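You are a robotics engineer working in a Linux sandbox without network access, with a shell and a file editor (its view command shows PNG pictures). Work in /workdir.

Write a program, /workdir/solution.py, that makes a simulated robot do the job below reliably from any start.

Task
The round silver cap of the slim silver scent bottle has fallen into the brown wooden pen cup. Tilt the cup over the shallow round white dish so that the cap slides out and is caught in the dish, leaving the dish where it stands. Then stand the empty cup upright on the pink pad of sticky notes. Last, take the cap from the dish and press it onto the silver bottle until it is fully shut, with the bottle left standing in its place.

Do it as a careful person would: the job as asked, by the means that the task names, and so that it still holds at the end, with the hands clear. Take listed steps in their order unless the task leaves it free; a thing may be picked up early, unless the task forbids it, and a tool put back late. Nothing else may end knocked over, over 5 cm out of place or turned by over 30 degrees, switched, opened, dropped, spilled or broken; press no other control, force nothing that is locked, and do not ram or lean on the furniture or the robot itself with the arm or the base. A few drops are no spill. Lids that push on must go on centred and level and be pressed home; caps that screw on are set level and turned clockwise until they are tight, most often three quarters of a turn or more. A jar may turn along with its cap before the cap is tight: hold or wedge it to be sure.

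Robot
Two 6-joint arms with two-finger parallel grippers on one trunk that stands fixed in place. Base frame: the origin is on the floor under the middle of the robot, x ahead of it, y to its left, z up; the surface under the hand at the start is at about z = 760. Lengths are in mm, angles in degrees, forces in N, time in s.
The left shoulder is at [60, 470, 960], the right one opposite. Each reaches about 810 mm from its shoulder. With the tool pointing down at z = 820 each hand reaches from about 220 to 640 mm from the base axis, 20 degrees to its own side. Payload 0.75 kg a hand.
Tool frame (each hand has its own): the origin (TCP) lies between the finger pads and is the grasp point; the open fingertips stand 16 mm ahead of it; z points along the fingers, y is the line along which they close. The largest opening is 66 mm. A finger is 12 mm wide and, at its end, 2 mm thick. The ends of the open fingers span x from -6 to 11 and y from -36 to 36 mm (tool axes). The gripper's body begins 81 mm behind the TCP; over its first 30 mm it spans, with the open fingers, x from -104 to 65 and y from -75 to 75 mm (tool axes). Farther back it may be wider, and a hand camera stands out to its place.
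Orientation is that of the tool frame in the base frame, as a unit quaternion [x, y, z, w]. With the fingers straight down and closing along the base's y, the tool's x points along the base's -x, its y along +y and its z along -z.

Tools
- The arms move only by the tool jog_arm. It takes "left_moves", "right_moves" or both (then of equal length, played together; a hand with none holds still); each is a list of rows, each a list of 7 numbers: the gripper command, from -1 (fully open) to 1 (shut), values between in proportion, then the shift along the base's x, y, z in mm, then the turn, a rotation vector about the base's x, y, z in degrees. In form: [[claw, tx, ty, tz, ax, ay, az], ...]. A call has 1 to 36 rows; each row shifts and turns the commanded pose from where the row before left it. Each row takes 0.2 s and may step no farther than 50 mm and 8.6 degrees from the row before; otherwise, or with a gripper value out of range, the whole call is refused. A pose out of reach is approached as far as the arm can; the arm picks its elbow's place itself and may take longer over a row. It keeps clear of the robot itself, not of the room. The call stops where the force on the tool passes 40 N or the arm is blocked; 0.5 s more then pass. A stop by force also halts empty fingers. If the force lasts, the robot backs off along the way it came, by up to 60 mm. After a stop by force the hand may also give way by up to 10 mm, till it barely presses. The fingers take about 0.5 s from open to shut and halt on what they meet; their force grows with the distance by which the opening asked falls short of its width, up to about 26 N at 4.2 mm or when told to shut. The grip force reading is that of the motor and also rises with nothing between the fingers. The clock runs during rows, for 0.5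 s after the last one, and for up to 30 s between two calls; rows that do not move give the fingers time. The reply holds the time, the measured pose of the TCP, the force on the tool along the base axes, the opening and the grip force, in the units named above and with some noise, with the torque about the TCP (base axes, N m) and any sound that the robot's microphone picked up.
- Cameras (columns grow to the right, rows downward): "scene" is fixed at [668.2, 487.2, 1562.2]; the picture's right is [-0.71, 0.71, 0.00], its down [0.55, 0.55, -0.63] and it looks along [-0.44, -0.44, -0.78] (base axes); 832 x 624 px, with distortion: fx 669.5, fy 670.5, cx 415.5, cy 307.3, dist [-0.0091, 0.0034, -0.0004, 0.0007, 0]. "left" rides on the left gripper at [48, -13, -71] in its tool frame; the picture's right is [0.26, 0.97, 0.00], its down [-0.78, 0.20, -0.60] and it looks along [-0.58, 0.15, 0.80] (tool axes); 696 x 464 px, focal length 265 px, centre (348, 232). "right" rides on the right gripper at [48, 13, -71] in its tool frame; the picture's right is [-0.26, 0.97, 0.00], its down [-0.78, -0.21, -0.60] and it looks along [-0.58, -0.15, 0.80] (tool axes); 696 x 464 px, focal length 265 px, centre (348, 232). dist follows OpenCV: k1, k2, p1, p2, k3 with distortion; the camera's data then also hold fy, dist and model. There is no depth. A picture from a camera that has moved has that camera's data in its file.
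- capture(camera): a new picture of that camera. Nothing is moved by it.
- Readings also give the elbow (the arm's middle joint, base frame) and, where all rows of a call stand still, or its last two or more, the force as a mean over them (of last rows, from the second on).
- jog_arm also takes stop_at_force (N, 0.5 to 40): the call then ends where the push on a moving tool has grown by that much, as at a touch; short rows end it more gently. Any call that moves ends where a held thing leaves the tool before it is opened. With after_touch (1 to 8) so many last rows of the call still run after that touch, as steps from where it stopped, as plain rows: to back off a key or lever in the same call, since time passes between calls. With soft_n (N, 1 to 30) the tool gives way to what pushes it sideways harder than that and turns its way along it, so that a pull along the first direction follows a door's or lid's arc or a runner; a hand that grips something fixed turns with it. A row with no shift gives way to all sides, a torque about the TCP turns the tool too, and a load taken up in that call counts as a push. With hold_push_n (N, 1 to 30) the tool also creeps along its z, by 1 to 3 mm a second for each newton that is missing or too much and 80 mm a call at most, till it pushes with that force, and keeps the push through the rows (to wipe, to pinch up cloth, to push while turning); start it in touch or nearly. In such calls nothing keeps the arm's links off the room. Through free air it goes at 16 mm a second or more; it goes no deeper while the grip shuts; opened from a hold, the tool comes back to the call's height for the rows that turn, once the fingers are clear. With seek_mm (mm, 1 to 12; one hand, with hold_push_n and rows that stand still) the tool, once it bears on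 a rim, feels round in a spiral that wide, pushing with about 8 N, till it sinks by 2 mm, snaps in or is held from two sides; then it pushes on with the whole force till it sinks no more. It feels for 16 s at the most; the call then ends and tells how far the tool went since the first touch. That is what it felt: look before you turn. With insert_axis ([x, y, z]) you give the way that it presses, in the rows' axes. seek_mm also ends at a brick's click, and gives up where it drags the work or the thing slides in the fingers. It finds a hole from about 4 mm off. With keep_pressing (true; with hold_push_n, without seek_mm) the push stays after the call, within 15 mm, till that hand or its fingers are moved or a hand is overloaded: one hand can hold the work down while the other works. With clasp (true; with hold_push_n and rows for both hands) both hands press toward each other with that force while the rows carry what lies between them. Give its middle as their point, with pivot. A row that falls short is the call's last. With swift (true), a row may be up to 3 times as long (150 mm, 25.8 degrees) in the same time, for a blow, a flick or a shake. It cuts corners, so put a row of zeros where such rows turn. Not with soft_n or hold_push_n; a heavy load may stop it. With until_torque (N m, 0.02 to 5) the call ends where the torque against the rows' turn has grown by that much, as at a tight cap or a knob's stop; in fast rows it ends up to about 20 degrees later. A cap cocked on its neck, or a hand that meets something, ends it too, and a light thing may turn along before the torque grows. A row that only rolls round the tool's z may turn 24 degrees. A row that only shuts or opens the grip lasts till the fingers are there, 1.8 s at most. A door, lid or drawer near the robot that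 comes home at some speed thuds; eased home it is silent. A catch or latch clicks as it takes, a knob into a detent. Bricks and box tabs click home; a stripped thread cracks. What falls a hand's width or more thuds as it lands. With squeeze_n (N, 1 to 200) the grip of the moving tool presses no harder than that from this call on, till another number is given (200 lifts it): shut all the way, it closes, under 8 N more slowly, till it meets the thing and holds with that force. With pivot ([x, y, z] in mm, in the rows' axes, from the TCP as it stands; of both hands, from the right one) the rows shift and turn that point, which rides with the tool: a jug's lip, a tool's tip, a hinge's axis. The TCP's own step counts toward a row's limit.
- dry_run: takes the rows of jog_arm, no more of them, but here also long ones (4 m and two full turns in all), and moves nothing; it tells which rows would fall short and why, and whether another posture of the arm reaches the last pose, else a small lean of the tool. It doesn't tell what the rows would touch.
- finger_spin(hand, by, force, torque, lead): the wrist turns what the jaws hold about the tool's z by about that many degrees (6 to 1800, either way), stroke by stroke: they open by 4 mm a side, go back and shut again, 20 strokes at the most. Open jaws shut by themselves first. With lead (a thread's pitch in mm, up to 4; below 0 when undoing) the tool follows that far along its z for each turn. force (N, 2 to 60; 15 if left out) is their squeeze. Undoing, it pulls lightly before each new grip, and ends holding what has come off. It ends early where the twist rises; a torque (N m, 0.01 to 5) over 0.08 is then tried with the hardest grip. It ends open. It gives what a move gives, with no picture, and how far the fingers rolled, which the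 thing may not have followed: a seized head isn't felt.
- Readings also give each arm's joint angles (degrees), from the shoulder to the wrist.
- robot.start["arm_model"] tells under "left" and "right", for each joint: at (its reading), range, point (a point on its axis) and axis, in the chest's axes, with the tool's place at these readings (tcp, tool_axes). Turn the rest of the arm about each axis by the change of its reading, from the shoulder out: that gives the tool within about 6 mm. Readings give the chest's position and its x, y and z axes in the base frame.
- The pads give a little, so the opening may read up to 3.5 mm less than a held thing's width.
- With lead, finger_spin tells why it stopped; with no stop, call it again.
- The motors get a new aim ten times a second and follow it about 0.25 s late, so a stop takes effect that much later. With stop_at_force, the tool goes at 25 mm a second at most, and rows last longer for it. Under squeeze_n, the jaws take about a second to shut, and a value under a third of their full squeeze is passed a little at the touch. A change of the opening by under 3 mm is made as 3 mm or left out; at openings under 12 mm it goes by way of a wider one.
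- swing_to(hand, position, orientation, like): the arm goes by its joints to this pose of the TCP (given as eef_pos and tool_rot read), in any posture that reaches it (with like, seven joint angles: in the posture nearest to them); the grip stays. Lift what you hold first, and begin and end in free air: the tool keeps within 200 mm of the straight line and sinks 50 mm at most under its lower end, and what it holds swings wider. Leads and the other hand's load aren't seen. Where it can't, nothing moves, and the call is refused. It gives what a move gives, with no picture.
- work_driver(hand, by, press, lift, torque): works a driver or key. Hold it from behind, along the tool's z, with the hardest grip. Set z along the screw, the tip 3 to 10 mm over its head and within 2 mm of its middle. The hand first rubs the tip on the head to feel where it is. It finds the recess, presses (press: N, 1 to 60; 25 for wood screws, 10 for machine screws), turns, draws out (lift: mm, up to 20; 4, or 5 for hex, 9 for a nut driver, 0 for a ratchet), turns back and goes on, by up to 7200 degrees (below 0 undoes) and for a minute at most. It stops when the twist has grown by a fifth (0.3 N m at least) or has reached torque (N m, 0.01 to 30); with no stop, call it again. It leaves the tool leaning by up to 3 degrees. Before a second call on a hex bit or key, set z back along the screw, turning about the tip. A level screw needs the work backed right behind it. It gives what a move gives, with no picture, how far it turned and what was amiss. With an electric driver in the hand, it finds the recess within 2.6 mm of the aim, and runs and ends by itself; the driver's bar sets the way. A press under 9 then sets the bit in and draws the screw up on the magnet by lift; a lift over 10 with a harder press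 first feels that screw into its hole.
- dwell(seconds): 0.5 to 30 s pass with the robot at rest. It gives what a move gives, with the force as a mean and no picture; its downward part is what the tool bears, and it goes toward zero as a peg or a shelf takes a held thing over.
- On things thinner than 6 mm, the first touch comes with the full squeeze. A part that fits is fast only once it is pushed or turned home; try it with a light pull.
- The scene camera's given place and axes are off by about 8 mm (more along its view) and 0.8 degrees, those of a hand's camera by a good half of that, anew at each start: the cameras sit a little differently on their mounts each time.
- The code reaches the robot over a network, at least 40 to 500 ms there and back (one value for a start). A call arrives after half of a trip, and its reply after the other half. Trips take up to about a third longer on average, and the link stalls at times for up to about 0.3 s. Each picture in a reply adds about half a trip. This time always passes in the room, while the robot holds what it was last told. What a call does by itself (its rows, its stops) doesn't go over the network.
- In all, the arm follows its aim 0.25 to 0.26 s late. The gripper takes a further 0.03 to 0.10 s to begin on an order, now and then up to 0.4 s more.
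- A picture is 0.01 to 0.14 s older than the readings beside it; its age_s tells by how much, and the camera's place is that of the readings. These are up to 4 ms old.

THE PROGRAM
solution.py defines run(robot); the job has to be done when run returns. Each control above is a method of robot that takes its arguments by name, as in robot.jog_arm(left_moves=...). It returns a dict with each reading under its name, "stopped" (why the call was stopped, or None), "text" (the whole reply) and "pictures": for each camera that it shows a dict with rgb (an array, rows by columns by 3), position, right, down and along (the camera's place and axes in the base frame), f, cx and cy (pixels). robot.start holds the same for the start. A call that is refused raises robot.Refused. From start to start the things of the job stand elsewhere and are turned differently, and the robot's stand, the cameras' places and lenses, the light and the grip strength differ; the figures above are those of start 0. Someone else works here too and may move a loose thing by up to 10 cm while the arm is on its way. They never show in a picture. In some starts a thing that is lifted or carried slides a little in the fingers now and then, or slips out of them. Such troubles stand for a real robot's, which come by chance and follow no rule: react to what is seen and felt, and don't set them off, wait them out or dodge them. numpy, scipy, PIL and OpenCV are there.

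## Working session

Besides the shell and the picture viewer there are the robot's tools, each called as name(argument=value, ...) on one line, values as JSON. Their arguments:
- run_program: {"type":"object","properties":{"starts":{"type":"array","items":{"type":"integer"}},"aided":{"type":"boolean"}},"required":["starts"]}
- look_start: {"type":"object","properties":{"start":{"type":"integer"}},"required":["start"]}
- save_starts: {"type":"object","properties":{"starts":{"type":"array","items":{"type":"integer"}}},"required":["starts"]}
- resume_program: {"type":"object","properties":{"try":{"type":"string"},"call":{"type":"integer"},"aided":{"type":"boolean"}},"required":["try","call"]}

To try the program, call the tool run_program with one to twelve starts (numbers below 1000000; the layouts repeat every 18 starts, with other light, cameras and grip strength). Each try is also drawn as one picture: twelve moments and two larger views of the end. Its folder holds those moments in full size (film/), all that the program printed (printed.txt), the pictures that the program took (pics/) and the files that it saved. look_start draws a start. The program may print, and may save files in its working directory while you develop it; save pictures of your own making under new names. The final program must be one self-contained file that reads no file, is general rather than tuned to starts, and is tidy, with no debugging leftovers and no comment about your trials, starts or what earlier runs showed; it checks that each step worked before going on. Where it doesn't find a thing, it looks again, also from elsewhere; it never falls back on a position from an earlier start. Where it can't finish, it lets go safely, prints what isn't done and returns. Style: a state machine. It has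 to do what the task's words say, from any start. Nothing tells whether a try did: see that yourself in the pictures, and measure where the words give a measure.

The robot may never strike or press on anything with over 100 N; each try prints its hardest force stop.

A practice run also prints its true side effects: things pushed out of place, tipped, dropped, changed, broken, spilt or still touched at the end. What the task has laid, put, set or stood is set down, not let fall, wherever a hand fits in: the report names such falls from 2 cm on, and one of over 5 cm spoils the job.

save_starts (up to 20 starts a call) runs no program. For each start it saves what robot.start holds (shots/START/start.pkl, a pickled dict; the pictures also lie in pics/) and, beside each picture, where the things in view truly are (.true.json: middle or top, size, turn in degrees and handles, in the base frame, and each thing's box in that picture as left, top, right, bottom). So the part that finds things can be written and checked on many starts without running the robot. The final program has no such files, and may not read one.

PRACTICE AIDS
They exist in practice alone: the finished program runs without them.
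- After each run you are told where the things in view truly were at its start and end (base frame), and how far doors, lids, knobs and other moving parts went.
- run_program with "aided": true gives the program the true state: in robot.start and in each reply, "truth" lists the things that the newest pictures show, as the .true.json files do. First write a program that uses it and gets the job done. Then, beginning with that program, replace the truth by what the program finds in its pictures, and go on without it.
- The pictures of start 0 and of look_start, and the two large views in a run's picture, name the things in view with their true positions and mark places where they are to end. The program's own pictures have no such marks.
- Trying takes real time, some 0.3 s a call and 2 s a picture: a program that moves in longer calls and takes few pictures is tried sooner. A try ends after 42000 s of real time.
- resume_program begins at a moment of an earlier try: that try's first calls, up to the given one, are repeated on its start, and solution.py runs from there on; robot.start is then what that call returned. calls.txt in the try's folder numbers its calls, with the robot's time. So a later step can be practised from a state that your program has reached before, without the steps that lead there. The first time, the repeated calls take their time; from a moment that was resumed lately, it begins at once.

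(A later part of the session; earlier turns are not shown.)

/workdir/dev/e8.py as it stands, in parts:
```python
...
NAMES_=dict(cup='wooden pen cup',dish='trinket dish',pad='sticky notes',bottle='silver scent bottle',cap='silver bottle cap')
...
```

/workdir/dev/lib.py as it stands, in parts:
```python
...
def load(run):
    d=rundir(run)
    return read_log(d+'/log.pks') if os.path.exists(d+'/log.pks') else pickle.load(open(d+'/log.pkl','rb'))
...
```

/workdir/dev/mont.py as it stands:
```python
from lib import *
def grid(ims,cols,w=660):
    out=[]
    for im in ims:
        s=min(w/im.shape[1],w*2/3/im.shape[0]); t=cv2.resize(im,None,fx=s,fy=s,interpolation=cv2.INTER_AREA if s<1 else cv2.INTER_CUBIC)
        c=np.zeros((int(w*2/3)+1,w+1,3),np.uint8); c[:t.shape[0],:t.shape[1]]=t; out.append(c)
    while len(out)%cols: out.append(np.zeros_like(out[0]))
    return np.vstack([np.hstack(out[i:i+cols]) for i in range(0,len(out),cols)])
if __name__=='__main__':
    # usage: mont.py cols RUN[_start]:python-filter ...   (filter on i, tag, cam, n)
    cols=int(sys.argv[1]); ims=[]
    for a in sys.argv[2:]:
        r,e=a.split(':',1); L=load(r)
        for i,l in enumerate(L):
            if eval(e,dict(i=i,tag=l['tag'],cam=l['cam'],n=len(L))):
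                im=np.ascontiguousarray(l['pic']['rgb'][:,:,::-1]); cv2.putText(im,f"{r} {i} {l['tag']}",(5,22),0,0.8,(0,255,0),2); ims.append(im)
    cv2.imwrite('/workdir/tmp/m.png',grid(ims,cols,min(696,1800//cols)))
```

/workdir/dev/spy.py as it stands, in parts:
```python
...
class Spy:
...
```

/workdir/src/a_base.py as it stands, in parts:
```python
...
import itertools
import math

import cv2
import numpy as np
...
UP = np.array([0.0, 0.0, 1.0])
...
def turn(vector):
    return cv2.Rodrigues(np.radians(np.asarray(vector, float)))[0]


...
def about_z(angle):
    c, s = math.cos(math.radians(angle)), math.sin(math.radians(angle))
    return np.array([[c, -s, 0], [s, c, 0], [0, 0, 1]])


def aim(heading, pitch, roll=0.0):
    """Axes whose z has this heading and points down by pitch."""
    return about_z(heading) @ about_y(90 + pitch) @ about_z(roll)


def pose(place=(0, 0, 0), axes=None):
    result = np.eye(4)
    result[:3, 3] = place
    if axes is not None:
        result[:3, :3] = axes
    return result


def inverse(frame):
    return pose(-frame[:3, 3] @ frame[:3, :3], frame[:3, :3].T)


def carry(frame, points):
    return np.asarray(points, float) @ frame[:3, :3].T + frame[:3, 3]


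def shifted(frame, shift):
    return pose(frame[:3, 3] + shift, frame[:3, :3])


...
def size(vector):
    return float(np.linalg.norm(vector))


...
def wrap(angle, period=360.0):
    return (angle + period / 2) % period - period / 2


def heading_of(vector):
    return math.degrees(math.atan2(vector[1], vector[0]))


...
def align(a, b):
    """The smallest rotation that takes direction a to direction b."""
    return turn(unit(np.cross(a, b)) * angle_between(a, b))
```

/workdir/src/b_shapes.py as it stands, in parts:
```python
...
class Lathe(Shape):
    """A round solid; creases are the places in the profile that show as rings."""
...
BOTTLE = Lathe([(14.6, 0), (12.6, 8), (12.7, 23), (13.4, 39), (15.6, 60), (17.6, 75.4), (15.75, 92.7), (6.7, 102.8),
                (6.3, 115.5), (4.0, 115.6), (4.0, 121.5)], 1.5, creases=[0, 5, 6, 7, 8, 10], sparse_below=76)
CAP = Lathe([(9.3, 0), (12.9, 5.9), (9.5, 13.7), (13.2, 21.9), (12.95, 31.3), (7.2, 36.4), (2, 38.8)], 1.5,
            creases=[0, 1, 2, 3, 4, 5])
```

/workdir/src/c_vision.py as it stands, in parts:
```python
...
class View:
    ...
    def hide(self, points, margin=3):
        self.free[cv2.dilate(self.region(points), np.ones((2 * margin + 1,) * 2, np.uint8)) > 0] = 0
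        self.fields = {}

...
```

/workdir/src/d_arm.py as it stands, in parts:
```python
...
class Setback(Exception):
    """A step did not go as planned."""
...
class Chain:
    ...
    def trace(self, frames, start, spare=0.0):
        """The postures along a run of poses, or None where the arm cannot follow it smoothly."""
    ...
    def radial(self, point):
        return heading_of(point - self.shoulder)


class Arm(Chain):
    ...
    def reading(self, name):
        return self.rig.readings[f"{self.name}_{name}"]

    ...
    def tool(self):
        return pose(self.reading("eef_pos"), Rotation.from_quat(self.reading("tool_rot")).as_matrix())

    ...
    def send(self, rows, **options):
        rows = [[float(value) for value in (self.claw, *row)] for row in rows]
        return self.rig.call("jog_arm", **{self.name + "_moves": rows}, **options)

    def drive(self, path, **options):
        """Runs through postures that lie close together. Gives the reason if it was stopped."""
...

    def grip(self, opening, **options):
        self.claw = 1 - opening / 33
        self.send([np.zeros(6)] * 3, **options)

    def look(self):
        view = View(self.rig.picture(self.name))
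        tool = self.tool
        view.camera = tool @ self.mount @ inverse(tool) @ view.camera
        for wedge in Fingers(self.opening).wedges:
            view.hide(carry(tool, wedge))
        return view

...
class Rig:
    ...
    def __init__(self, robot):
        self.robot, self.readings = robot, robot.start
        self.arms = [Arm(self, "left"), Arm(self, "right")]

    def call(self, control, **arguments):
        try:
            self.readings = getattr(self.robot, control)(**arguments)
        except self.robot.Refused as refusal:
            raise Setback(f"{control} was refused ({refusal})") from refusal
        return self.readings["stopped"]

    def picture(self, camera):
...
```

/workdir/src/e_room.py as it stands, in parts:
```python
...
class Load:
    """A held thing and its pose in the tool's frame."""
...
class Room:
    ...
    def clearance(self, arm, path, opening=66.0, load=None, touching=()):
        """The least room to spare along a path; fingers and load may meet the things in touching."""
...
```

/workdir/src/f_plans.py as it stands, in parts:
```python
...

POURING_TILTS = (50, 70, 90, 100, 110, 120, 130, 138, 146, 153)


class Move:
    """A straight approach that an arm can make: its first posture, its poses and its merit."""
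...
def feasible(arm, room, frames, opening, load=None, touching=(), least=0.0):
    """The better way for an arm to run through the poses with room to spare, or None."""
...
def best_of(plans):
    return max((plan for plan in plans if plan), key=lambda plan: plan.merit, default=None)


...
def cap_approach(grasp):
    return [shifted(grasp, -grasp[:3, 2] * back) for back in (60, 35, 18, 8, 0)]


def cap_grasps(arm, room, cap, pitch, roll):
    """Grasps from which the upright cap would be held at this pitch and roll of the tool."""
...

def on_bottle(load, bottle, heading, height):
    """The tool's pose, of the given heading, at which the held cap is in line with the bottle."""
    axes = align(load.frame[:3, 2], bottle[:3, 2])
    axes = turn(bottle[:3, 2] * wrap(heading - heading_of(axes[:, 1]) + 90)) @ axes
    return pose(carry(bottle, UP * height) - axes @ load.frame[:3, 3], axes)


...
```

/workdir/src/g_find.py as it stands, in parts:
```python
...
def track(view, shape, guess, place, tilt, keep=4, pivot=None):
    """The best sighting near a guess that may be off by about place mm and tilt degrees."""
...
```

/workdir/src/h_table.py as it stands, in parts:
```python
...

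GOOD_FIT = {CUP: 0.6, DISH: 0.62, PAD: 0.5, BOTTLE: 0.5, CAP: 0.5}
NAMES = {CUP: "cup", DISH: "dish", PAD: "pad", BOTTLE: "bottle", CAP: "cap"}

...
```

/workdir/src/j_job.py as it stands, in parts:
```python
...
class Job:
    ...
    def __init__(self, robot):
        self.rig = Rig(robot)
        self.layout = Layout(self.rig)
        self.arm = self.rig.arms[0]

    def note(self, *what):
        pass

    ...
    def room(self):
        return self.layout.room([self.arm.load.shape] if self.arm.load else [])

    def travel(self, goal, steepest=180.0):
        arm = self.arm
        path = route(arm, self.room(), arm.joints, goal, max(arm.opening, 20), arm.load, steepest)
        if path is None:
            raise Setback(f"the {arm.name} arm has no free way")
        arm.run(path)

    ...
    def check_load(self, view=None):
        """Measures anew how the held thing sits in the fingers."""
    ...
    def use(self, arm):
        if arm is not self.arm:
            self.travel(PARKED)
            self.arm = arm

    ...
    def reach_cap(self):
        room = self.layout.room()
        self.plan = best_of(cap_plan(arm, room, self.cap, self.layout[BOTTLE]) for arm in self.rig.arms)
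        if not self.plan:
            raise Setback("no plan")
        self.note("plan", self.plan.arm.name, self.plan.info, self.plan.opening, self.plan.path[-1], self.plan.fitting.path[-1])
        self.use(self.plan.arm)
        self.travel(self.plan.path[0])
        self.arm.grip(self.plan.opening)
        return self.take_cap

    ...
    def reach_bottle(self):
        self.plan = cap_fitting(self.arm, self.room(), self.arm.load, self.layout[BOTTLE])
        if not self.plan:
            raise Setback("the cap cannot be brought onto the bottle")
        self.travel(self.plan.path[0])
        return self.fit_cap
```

```bash
cd /workdir && mkdir -p old && cp -r src old/src1 && mv src/i_gauge.py old/ && python3 - <<'E'
p='src/b_shapes.py'; s=open(p).read()
s=s.rstrip('\n')+'''
NECK, SEAT = 116.8, 106.5
CAPPED = Lathe([*BOTTLE.profile[:8], (6.6, SEAT - 0.1), *(CAP.profile + [0, SEAT])], 1.5,
               creases=[0, 5, 6, 7, 9, 10, 11, 12, 13, 14], sparse_below=76)


'''
open(p,'w').write(s)

p='src/f_plans.py'; s=open(p).read()
s=s[:s.index('def on_bottle(')]+'''def on_bottle(load, bottle, heading, height, lean=0.0):
    """The tool's pose, of the given heading, at which the held cap's foot is at a height over the bottle's neck
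    and the cap leans away from the hand. A leaning cap comes down aslant, so that its rim hooks over the neck."""
    axes = align(load.frame[:3, 2], bottle[:3, 2])
    axes = turn(bottle[:3, 2] * wrap(heading - heading_of(axes[:, 1]) + 90)) @ axes
    ahead, left, _ = about_z(heading).T
    axes = turn(left * lean) @ axes
    foot = carry(bottle, UP * (NECK + height)) + (ahead + 0.25 * left) * SLANT * height * lean / HOOKING_LEAN
    return pose(foot - axes @ load.frame[:3, 3], axes)


def cap_descent(arm, load, bottle, heading):
    """Poses from beside the bottle, where the camera sees it past the cap, to over its nozzle."""
    over = on_bottle(load, bottle, heading, 26, HOOKING_LEAN)
    beside = pose(carry(bottle, UP * 95) - over[:3, :3] @ [15, 30 * arm.sign, 85], over[:3, :3])
    nearer = shifted(over, (beside - over)[:3, 3] * [0.45, 0.45, 0])
    return [beside, nearer, over]


def cap_fitting(arm, room, load, bottle):
    """How to hook the held cap over the bottle's neck, level it and draw the hand away."""
    moves = []
    for heading in arm.radial(bottle[:3, 3]) + np.arange(0, 360, 12):
        frames = cap_descent(arm, load, bottle, heading)
        frames += [on_bottle(load, bottle, heading, -8, lean) for lean in (HOOKING_LEAN, 8, 0)]
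        move = feasible(arm, room, frames, 40, touching=[BOTTLE, CAPPED], least=3)
        away = move and arm.trace(cap_approach(move.end)[::-1], move.path[-1], 4)
        if away and room.clearance(arm, away, touching=[BOTTLE, CAPPED]) > 0:
            move.heading = heading
            moves.append(move)
    return best_of(moves)


def cap_plan(arm, room, cap, bottle):
    """The best grasp of the cap from which it can be put on the bottle."""
    plans = []
    for pitch, cost in CAP_HOLDS.items():
        grasp = best_of(cap_grasps(arm, room, cap, pitch, 0))
        fitting = grasp and cap_fitting(arm, room, Load(CAP, inverse(grasp.end) @ cap), bottle)
        if fitting:
            grasp.merit += fitting.merit - cost
            plans.append(grasp)
    return best_of(plans)


def over_cap(bottle, axes, height):
    """The tool's pose at which the shut fingertips are at a height over the middle of the cap on the bottle."""
    return pose(carry(bottle, UP * (CAPPED.height + height)) - axes @ [4.5, 0, 16], axes)


def cap_press(arm, room, bottle):
    """How to come down on the cap with the shut fingertips, as steeply as the arm can."""
    moves = []
    for pitch in (86, 78, 70, 62, 54):
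        axes = aim(arm.radial(bottle[:3, 3]), pitch)
        frames = [over_cap(bottle, axes, height) for height in (40, 20, 0, -30)]
        move = feasible(arm, room, frames, 0, touching=[BOTTLE, CAPPED], least=3)
        if move:
            move.merit += 0.3 * pitch
            moves.append(move)
    return best_of(moves)


'''
s=s.replace('POURING_TILTS = (50, 70, 90, 100, 110, 120, 130, 138, 146, 153)\n','''POURING_TILTS = (50, 70, 90, 100, 110, 120, 130, 138, 146, 153)
CAP_HOLDS = {0: 4, 12: 1, 25: 0, 40: 1, 55: 5}
HOOKING_LEAN, SLANT = 17.0, 0.4
''')
open(p,'w').write(s)

p='src/d_arm.py'; s=open(p).read()
s=s.replace('''        self.robot, self.readings = robot, robot.start
''','''        self.robot, self.readings, self.sounds = robot, robot.start, []
''').replace('''        return self.readings["stopped"]
''','''        self.sounds += re.findall(r"heard: *(.*)", self.readings["text"])
        return self.readings["stopped"]
''').replace('''    def grip(self''','''    def creep(self, shift):
        """A small shift of the command as it stands, with no lead."""
        if self.send([np.r_[shift, 0, 0, 0]]):
            raise Setback(f"the {self.name} arm was stopped in a small step")

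    def grip(self''')
open(p,'w').write(s)
p='src/a_base.py'; s=open(p).read(); s=s.replace('import math\n','import math\nimport re\n'); open(p,'w').write(s)

p='src/j_job.py'; s=open(p).read()
s=s.replace(', self.plan.info, self.plan.opening, self.plan.path[-1], self.plan.fitting.path[-1])',', self.plan.opening, self.plan.path[-1], (inverse(self.cap) @ self.plan.end)[2, 2])')
s=s[:s.index('        return self.fit_cap')]+'''        return self.bring_cap_over

    def sight_bottle(self, doubt):
        """Measures the held cap and the bottle in one picture, so that the camera's error drops out."""
        arm = self.arm
        view = arm.look()
        self.check_load(view)
        view.hide(carry(arm.tool, arm.load.points), 2)
        seen = track(view, BOTTLE, self.bottle, doubt, 1 + doubt / 10, keep=8, pivot=UP * NECK)
        self.note("bottle", round(seen.fit, 2), round(seen.share, 2), seen.frame[:3, 3])
        if seen.fit < GOOD_FIT[BOTTLE] - 0.05:
            raise Setback("the bottle is not where it was")
        self.bottle = seen.frame

    def cap_foot(self):
        """Where the held cap's foot is from the top of the bottle's neck."""
        return (self.arm.tool @ self.arm.load.frame)[:3, 3] - carry(self.bottle, UP * NECK)

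    def over_neck(self, height, lean=HOOKING_LEAN):
        return on_bottle(self.arm.load, self.bottle, self.plan.heading, height, lean)

    def bring_cap_over(self):
        arm, self.bottle = self.arm, self.layout[BOTTLE]
        for step, doubt in ((1, 18), (2, 5)):
            self.sight_bottle(doubt)
            arm.move(cap_descent(arm, arm.load, self.bottle, self.plan.heading)[step], 8, within=4)
        self.sight_bottle(3)
        return self.hook_cap

    def hook_cap(self):
        """Comes down in small steps, too lightly to do harm if the rim lands on the neck."""
        arm = self.arm
        miss = about_z(self.plan.heading) @ [*next(self.misses), 0]
        for height in (28, 18):
            arm.move(shifted(self.over_neck(height), miss), 6)
        looks, pushed = [13, 8], 0
        while self.cap_foot()[2] > -5.5 and pushed < 8:
            if looks and self.cap_foot()[2] < looks[0]:
                self.sight_bottle(2)
                looks = [height for height in looks if height < min(self.cap_foot()[2], looks[0])]
            height = self.cap_foot()[2]
            here, below = (self.over_neck(each)[:3, 3] + miss for each in (height, height - 1.5))
            arm.creep(below - here + (0.4 if height > 3 else 0.2) * (here - arm.tool[:3, 3]))
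            pushed += 1 if height < 2.5 else 0.1
            self.trail.append(np.r_[about_z(-self.plan.heading)[:2] @ (arm.tool[:3, 3] - below), self.cap_foot()[2]])
        self.check_load()
        self.note("hooked", self.cap_foot(), miss)
        if self.cap_foot()[2] < -3:
            return self.level_cap
        arm.move(self.over_neck(14), 5)
        self.sight_bottle(3)
        return self.hook_cap

    def level_cap(self):
        arm = self.arm
        for height, lean in ((-6, 11), (-7, 5), (-8, 0)):
            arm.move(self.over_neck(height, lean), 4)
            self.sight_bottle(2)
        foot = self.cap_foot()
        self.note("level", foot)
        if foot[2] > -4 or size(foot[:2]) > 5:
            raise Setback("the cap did not go over the neck")
        arm.load = None
        arm.grip(45)
        arm.move(cap_approach(arm.tool)[0], 8)
        return self.reach_top

    def reach_top(self):
        layout = self.layout
        layout.places[CAPPED] = layout.places.pop(BOTTLE)
        plans = [cap_press(arm, layout.room(), layout[CAPPED]) for arm in self.rig.arms]
        for plan in filter(None, plans):
            plan.merit += 5 * (plan.arm is self.arm)
        self.plan = best_of(plans)
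        if not self.plan:
            raise Setback("no hand can press on the cap")
        self.use(self.plan.arm)
        self.travel(self.plan.path[0])
        self.arm.grip(0)
        return self.press_cap

    def press_cap(self):
        arm, bottle, axes = self.arm, self.layout[CAPPED], self.plan.end[:3, :3]
        for height, doubt in ((22, 12), (12, 4), (6, 2)):
            seen = track(arm.look(), CAPPED, bottle, doubt, 2, keep=8, pivot=UP * CAPPED.height)
            self.note("capped", round(seen.fit, 2), round(seen.share, 2), seen.frame[:3, 3])
            if seen.fit < GOOD_FIT[CAPPED]:
                raise Setback("the cap is not seen on the bottle")
            bottle = seen.frame
            arm.move(over_cap(bottle, axes, height), 5, within=2)
        aim_at = over_cap(bottle, axes, 0)[:3, 3]
        self.rig.sounds.clear()
        for _ in range(50):
            arm.creep((aim_at - arm.tool[:3, 3]) * [0.5, 0.5, 0] - UP * 2)
            self.note("push", arm.tool[:3, 3] - aim_at, arm.reading("force"))
            if self.rig.sounds or arm.reading("force")[2] > 34 or arm.tool[2, 3] < aim_at[2] - 12:
                break
        for _ in range(30):
            arm.creep((aim_at - arm.tool[:3, 3]) * [0.5, 0.5, 0] + UP * 4)
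            self.note("lift", arm.tool[:3, 3] - aim_at, arm.reading("force"))
            if arm.tool[2, 3] > aim_at[2] + 4:
                break
        arm.move(over_cap(bottle, axes, 30), 8)
        self.note("done", self.rig.sounds)
'''
s=s.replace('''        self.arm = self.rig.arms[0]
''','''        self.arm = self.rig.arms[0]
        self.misses = itertools.cycle([(0, 0), (2, 0), (-2, 0), (0, 1), (0, -1), (3.5, 0), (-3.5, 0)])
        self.trail = []
''')
open(p,'w').write(s)
p='src/h_table.py'; s=open(p).read()
s=s.replace('BOTTLE: 0.5, CAP: 0.5}','BOTTLE: 0.5, CAP: 0.5, CAPPED: 0.42}').replace('CAP: "cap"}','CAP: "cap", CAPPED: "bottle"}')
open(p,'w').write(s)
E
cat > dev/e23.py <<'E'
import sys; sys.path.insert(0,'/workdir/dev')
from lib import *
from e8 import tell,NAMES_
from e10 import drive
import e11,traceback
class Dev(e11.Dev):
    def true_off(s):
        T=s.rig.robot.truth; c,b=T[NAMES_['cap']],T[NAMES_['bottle']]
        return np.array(c['centre'])-b['centre']+[0,0,59-19],c['tilt'],b['tilt']
    def note(s,*w):
        r=s.rig.robot
        if w[0]=='load' and r.tag not in('take_cap',): return
        if w[0] in('push','lift'):
            s.k=getattr(s,'k',0)+1
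            if s.k%3 and not s.rig.sounds: print(r.calls,*w); return
            s.arm.look()
        if w[0]=='done': s.arm.look(); print(*w,s.true_off(),file=s.out)
        if w[0]=='hooked':
            print('   ',' '.join('%.1f,%.1f,%.1f'%tuple(x) for x in s.trail if x[2]<7)); s.trail=[]; print(*w,s.true_off(),file=s.out)
        print(r.calls,*w,'|',*(s.true_off() if NAMES_['cap'] in r.truth else []))
    trials=[(0,0),(2,0),(-2,0),(3.5,0),(-3.5,0),(0,1.3),(0,-1.3)]
    def bring_cap_over(s):
        s.misses=iter(s.trials+[(0,0),(2,0),(-2,0),(0,1),(0,-1)]); s.n=0; print('heading',s.plan.heading-s.arm.radial(s.layout[BOTTLE][:3,3]),s.arm.joints)
        return super().bring_cap_over()
    def hook_cap(s):
        nx=super().hook_cap(); s.n+=1
        if nx==s.level_cap and s.n<=len(s.trials):
            s.arm.move(s.over_neck(14),5); s.sight_bottle(3); return s.hook_cap
        return nx
def run(robot):
    so=sys.stdout; sys.stdout=open('dbg.txt','w',buffering=1)
    try:
        job=Dev(Spy(robot)); job.out=so; drive(job,job.resumed)
    except Exception: traceback.print_exc(file=sys.stdout); print(traceback.format_exc()[-200:],file=so)
    finally: sys.stdout=so
E
cp dev/e23.py solution.py; cd dev; python3 -c "from lib import *; print(CAPPED.profile)"
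```

```text
[[ 14.6    0.  ]
 [ 12.6    8.  ]
 [ 12.7   23.  ]
 [ 13.4   39.  ]
 [ 15.6   60.  ]
 [ 17.6   75.4 ]
 [ 15.75  92.7 ]
 [  6.7  102.8 ]
 [  6.6  106.4 ]
 [  9.3  106.5 ]
 [ 12.9  112.4 ]
 [  9.5  120.2 ]
 [ 13.2  128.4 ]
 [ 12.95 137.8 ]
 [  7.2  142.9 ]
 [  2.   145.3 ]]
```

resume_program(try="014_start2", call=71, aided=true)

```text
start 2: the program ran to its end; ended at 211 s after 86 calls; force stops 0; side effects: chrome scent/cap tipped; chrome scent/cap is still touched; picture: runs/032_start2/film.png
truly, at the start (base frame, mm): wooden pen cup middle [422.0, 152.0, 812.0], turned -168.0 degrees; trinket dish middle [495.0, 41.0, 772.0], turned -1.0 degrees; sticky notes middle [561.0, 240.0, 765.0], turned 5.0 degrees; silver scent bottle middle [429.0, -139.0, 819.0], turned -4.0 degrees; silver bottle cap middle [422.0, 152.0, 787.0], turned -168.0 degrees
truly, at the end (base frame, mm): wooden pen cup middle [563.0, 238.0, 822.0], turned -132.0 degrees; trinket dish middle [495.0, 41.0, 772.0], turned -2.0 degrees; sticky notes middle [561.0, 240.0, 765.0], turned 5.0 degrees; silver scent bottle middle [428.0, -143.0, 820.0], turned -4.0 degrees; silver bottle cap middle [434.0, -132.0, 891.0], turned 166.0 degrees; mug middle [695.0, -380.0, 807.0], turned -80.0 degrees; teaspoon middle [590.0, -420.0, 767.0], turned -78.0 degrees; mug middle [765.0, -280.0, 807.0], turned -125.0 degrees; creased handkerchief middle [768.0, 47.0, 777.0], its own corners [[626.0, 185.0, 778.0], [628.0, -74.0, 780.0], [893.0, -80.0, 777.0], [891.0, 179.0, 781.0]], 100% lying open; table ironing board middle [765.0, 50.0, 768.0], turned -90.0 degrees
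truly, parts that move: dial turns from 0 (shut) to 355 (open) degrees: 0 at the start, 0 to 0 on the way, 0 at the end
hooked [ 0.98 -2.54 -5.83] [0. 0. 0.] (array([  3.,   4., 113.]), 20, 1)
~^^
  File "solution.py", line 26, in hook_cap
    nx=super().hook_cap(); s.n+=1
  File "src", line 1489, in hook_cap
  File "src", line 1275, in check_load
S.Setback: the cap is not seen in the hand
```

```bash
cd /workdir && grep -v "^  File\|^    [a-z~]" runs/032_start2/dbg.txt | cut -c1-220 | tail -24; cd dev; python3 mont.py 3 "32:i>=n-6"
```

```text
-- reach_bottle 28
   [REFUSED swing_to it found no way there; nothing moved [ 29.9  21.2   0.  101.7 -78.5  -9.5  98.6] ]
   [REFUSED swing_to it found no way there; nothing moved [ 28.1  18.    0.  106.6 -85.7 -15.2  93.5] ]
   [REFUSED swing_to it found no way there; nothing moved [ 26.3  14.8   0.  111.5 -93.  -20.8  88.4] ]
   [REFUSED swing_to it found no way there; nothing moved [ 31.7  24.4   0.   96.8 -71.2  -3.9 103.7] ]
   [REFUSED swing_to it found no way there; nothing moved [  23.5   10.1    0.   118.8 -103.9  -29.2   80.7] ]
-- bring_cap_over 31
heading 24.0 [  21.98    7.69  120.07 -109.67  -34.75   81.07]
32 bottle 0.66 0.83 [ 426.01 -135.29  756.64] | [  6. -62. 142.] 17 0
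35 bottle 0.9 0.52 [ 426.37 -136.76  760.92] | [ 10.  -5. 140.] 23 0
37 bottle 0.99 0.26 [ 425.94 -136.91  761.64] | [  6.  18. 141.] 23 0
-- hook_cap 37
42 bottle 0.73 0.49 [ 423.73 -137.72  761.93] | [  3.  11. 131.] 20 0
46 bottle 0.74 0.52 [ 423.17 -137.55  762.12] | [  4.   9. 126.] 20 0
    -0.5,0.9,5.8 0.2,0.4,3.7 0.8,0.0,2.9 -0.1,-0.6,0.7 0.9,0.1,0.1 0.2,-0.7,-1.2 -0.5,-0.9,-2.8 -1.0,-0.3,-4.6 -0.4,-0.1,-6.0
56 hooked [ 0.98 -2.54 -5.83] [0. 0. 0.] | [  3.   4. 113.] 20 1
58 bottle 0.79 0.51 [ 426.22 -136.65  760.74] | [  4.  11. 132.] 22 0
-- hook_cap 58
65 bottle 0.85 0.5 [ 426.14 -136.83  760.73] | [  5.  15. 128.] 23 0
69 bottle 0.82 0.55 [ 427.22 -136.42  760.36] | [  5.  12. 124.] 23 0
Traceback (most recent call last):
S.Setback: the cap is not seen in the hand
```

View /workdir/tmp/m.png

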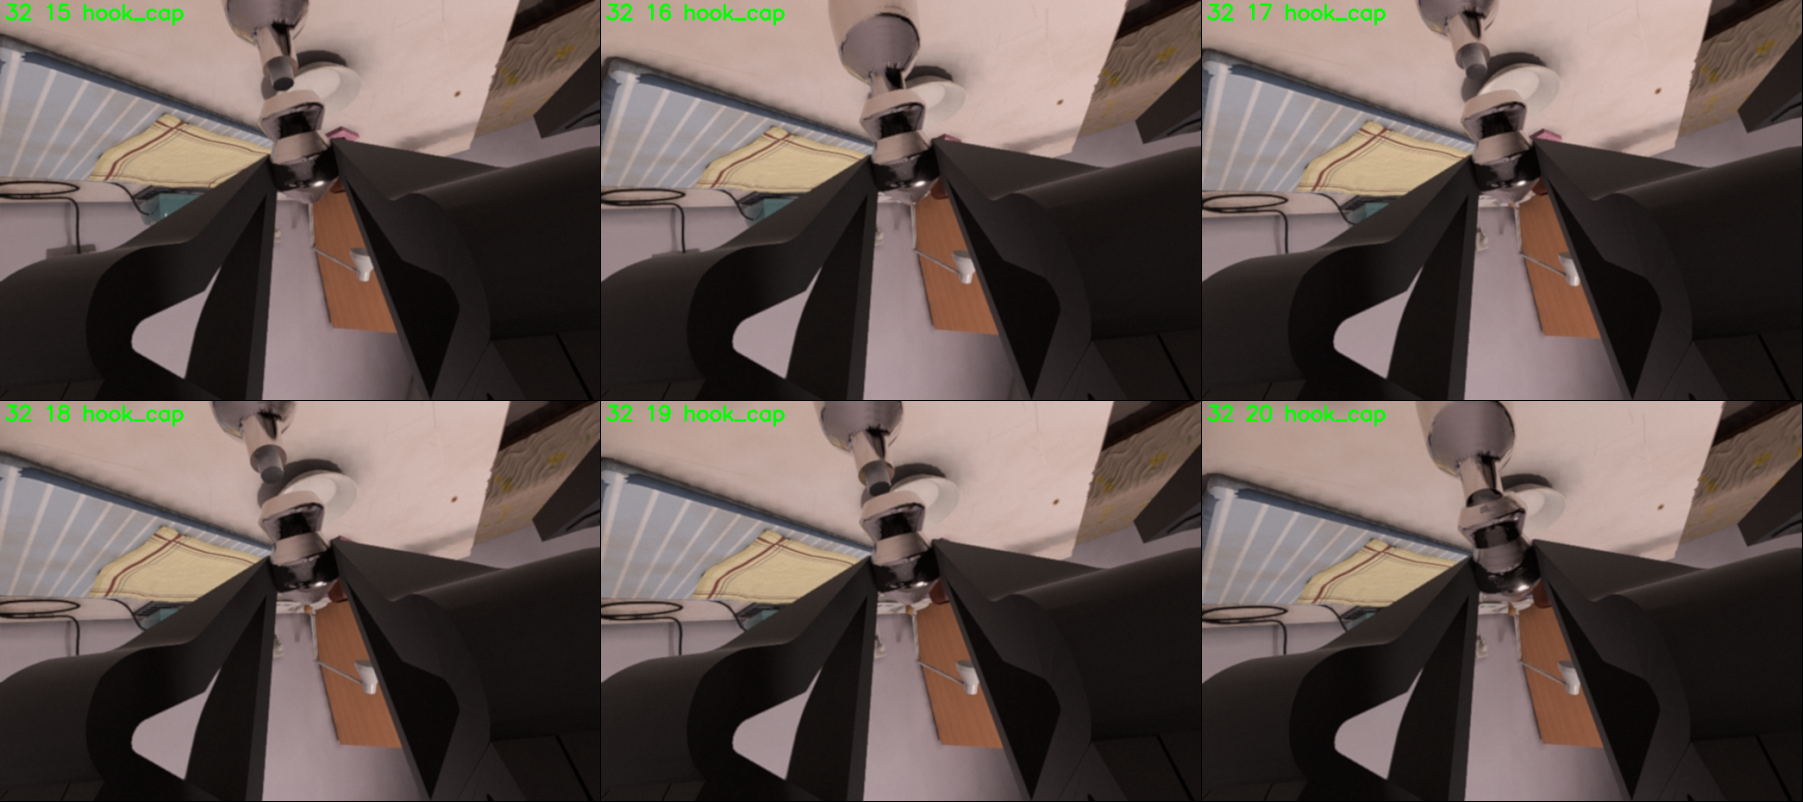

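```bash
cd /workdir && grep glide runs/029_start2/dbg.txt | cut -c1-175; cat dev/t23.py; cat dev/t20.py
```

```text
 47 glide    1 0.7 [ 0.8   0.53  0.38  0.67 -1.31] pred [  1.07   6.91 129.29] off [ -2.04   7.83 128.03] lean [-13.2   5.7] true [  0.   13.  127.7] 18 0 Fz 3.9
 52 glide    1 0.71 [ 0.73  0.53  0.4   0.66 -0.49] pred [  1.32   2.39 124.42] off [  0.88   2.34 123.98] lean [-13.4   4.6] true [  3.    7.  123.7] 18 0 Fz 3.3
 73 glide    1 0.71 [0.74 0.52 0.35 0.67 0.  ] pred [  1.04   6.22 128.9 ] off [  0.01   5.37 129.04] lean [-14.8   5.9] true [  3.   11.  127.7] 21 0 Fz 5.4
 78 glide    1 0.73 [ 0.75  0.56  0.37  0.66 -0.78] pred [  1.53   2.91 124.77] off [  1.78   2.93 125.03] lean [-15.9   6.8] true [  5.    9.  123.7] 21 0 Fz 5.1
 99 glide    1 0.71 [ 0.8   0.49  0.39  0.68 -1.96] pred [  1.82   6.56 130.16] off [  2.85   7.36 129.77] lean [-13.1   5.5] true [  5.   12.  128.7] 19 0 Fz 5.2
105 glide    1 0.71 [ 0.7   0.56  0.43  0.66 -1.12] pred [  1.28   4.14 123.42] off [  0.88   3.65 123.58] lean [-13.1   6. ] true [  4.    9.  122.7] 19 0 Fz 4.4
126 glide    1 0.72 [ 0.71  0.56  0.39  0.67 -2.02] pred [  0.51   4.84 128.44] off [  0.38   4.73 128.45] lean [-14.2   5.9] true [  3.   10.  126.7] 20 0 Fz 4.9
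132 glide    1 0.74 [ 0.71  0.56  0.39  0.66 -1.43] pred [ -0.18   1.88 123.31] off [ -0.08   1.83 122.91] lean [-15.1   6.4] true [  3.    8.  121.7] 20 0 Fz 5.7
153 glide    1 0.73 [0.74 0.52 0.34 0.68 0.  ] pred [  0.83   4.69 129.25] off [  0.71   4.82 129.19] lean [-14.9   5.9] true [  4.   11.  128.7] 20 0 Fz 5.5
158 glide    1 0.72 [ 0.73  0.57  0.39  0.65 -2.45] pred [  0.76   3.6  124.12] off [  1.93   4.28 125.04] lean [-15.7   6.2] true [  4.   10.  123.7] 20 0 Fz 5.6
181 glide    1 0.71 [0.76 0.52 0.34 0.67 0.  ] pred [  3.22   5.78 127.77] off [  2.18   4.42 127.68] lean [-14.9   5.9] true [  5.   10.  126.7] 20 0 Fz 5.4
186 glide    1 0.74 [ 0.75  0.55  0.39  0.63 -1.37] pred [  1.72   1.54 123.32] off [  2.69   2.51 123.41] lean [-15.2   6.1] true [  5.    8.  122.7] 20 0 Fz 4.8
207 glide    1 0.71 [ 0.78  0.5   0.36  0.65 -1.44] pred [  1.67   4.84 129.71] off [  3.83   7.28 128.07] lean [-15.9   5.4] true [  6.   13.  126.7] 21 0 Fz 5.8
211 glide    1 0.76 [ 0.7   0.55  0.43  0.63 -1.06] pred [  2.07   3.94 123.81] off [  2.34   4.15 123.25] lean [-16.5   5.3] true [  4.   10.  121.7] 21 0 Fz 5.1
232 glide    1 0.73 [ 0.73  0.58  0.36  0.64 -2.01] pred [  0.58   4.32 127.58] off [  0.81   4.82 127.75] lean [-15.2   6.4] true [  3.   10.  125.7] 21 0 Fz 4.2
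238 glide    1 0.78 [ 0.72  0.58  0.37  0.62 -1.77] pred [  0.76   2.36 123.34] off [  0.92   2.38 123.08] lean [-15.5   6.8] true [  3.    8.  121.7] 21 0 Fz 5.6
from lib import *
D=pickle.load(open(rundir(sys.argv[1])+'/id.pkl','rb')); n=len(D); W=1800
def plot(Y,sc,names):
    im=np.full((300,W,3),255,np.uint8); X=np.arange(n)*(W-20)/n+10
    for g in np.arange(-20,21):
        if abs(g*sc)<150: cv2.line(im,(0,int(150-g*sc)),(W,int(150-g*sc)),(230,230,230))
    for k in range(Y.shape[1]):
        col=[(0,0,220),(0,160,0),(220,0,0),(0,160,200),(200,0,200),(0,0,0)][k]; y=Y[:,k]-(Y[:,k].max()+Y[:,k].min())/2
        cv2.polylines(im,[np.c_[X,150-y*sc].astype(int)],False,col,1,cv2.LINE_AA); cv2.putText(im,names[k],(5+60*k,290),0,.5,col)
    for i in range(n):
        if i==0 or D[i][0]!=D[i-1][0]: cv2.line(im,(int(X[i]),0),(int(X[i]),300),(150,150,150)); cv2.putText(im,D[i][0],(int(X[i])+3,14),0,.5,(0,0,0))
    return im
sheet([plot(np.array([d[1][:3,3] for d in D]),14,'xyz'),plot(np.array([d[2] for d in D]),45,'012345'),plot(np.array([difference(D[0][1],d[1])[1] for d in D]),70,['rx','ry','rz']),plot(np.array([d[3] for d in D]),8,['fx','fy','fz'])],1)
from lib import *
from t10 import mounts
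ims=[]
L=load(sys.argv[1]); M=mounts(L); T={}
i0=[i for i,l in enumerate(L) if l['tag']=='beside'][0]; h=L[i0]['cam']; hold=inverse(cap_hold(0,25,0)); Bo=None; prev=None
for i in range(i0,len(L)-1,2):
    lh,lo=L[i],L[i+1]
    for l in(lh,lo): T.update({t['name']:t for t in l['truth'] or []})
    if lh['tag']=='down16': break
    tr=np.array(T[NAMES['cap']]['centre'])-T[NAMES['bottle']]['centre']+[0,0,59-19-1.3]
    tool=tool_of(lh['read'],h); vh=hand_view(lh,M[h]); vo=hand_view(lo,M[lo['cam']])
    ch=track(vh,CAP,tool@hold,2,3); hold=inverse(tool)@ch.frame
    bo=track(vo,BOTTLE,Bo if Bo is not None else tpose(T[NAMES['bottle']]),8 if Bo is None else 2,2); Bo=bo.frame
    co=track(vo,CAP,shifted(pose(Bo[:3,3],Bo[:3,:3]),align(UP,Bo[:3,2])@tr),2,3)
    vh.hide(carry(ch.frame,CAP.hull),2)
    bh=track(vh,BOTTLE,pose(ch.frame[:3,3]-tr,Bo[:3,:3]),3,2)
    def rel(c,b): return align(b[:3,2],UP)@(c[:3,3]-b[:3,3]), turn_vector(align(b[:3,2],c[:3,2]))[:2]
    ro,to=rel(co.frame,Bo); rh,th=rel(ch.frame,bh.frame)
    so=unit(np.cross(carry(Bo,UP*118)-vo.eye,UP)); sh=unit(np.cross(carry(bh.frame,UP*118)-vh.eye,UP))
    xy=np.linalg.solve([so[:2],sh[:2]],[ro@so,rh@sh])
    print(f"{lh['tag']:10s} {ch.fit:.2f} {bh.fit:.2f}/{bh.share:.2f} {co.fit:.2f} {bo.fit:.2f}",'true',tr,'obs',ro,to,'hold',rh,th,'fused',xy,'read',ch.frame[:3,3]-Bo[:3,3])
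    if i in(i0,i0+2,i0+4,i0+8,i0+16,i0+18):
        ims.append(draw(vo,[(CAP,co.frame),(BOTTLE,Bo)],carry(Bo,UP*120),2.6,300,420,lh['tag'])); ims.append(draw(vh,[(CAP,ch.frame),(BOTTLE,bh.frame)],carry(ch.frame,-UP*10),1.4,300,420))
sheet(ims[::2]+ims[1::2],6)
```

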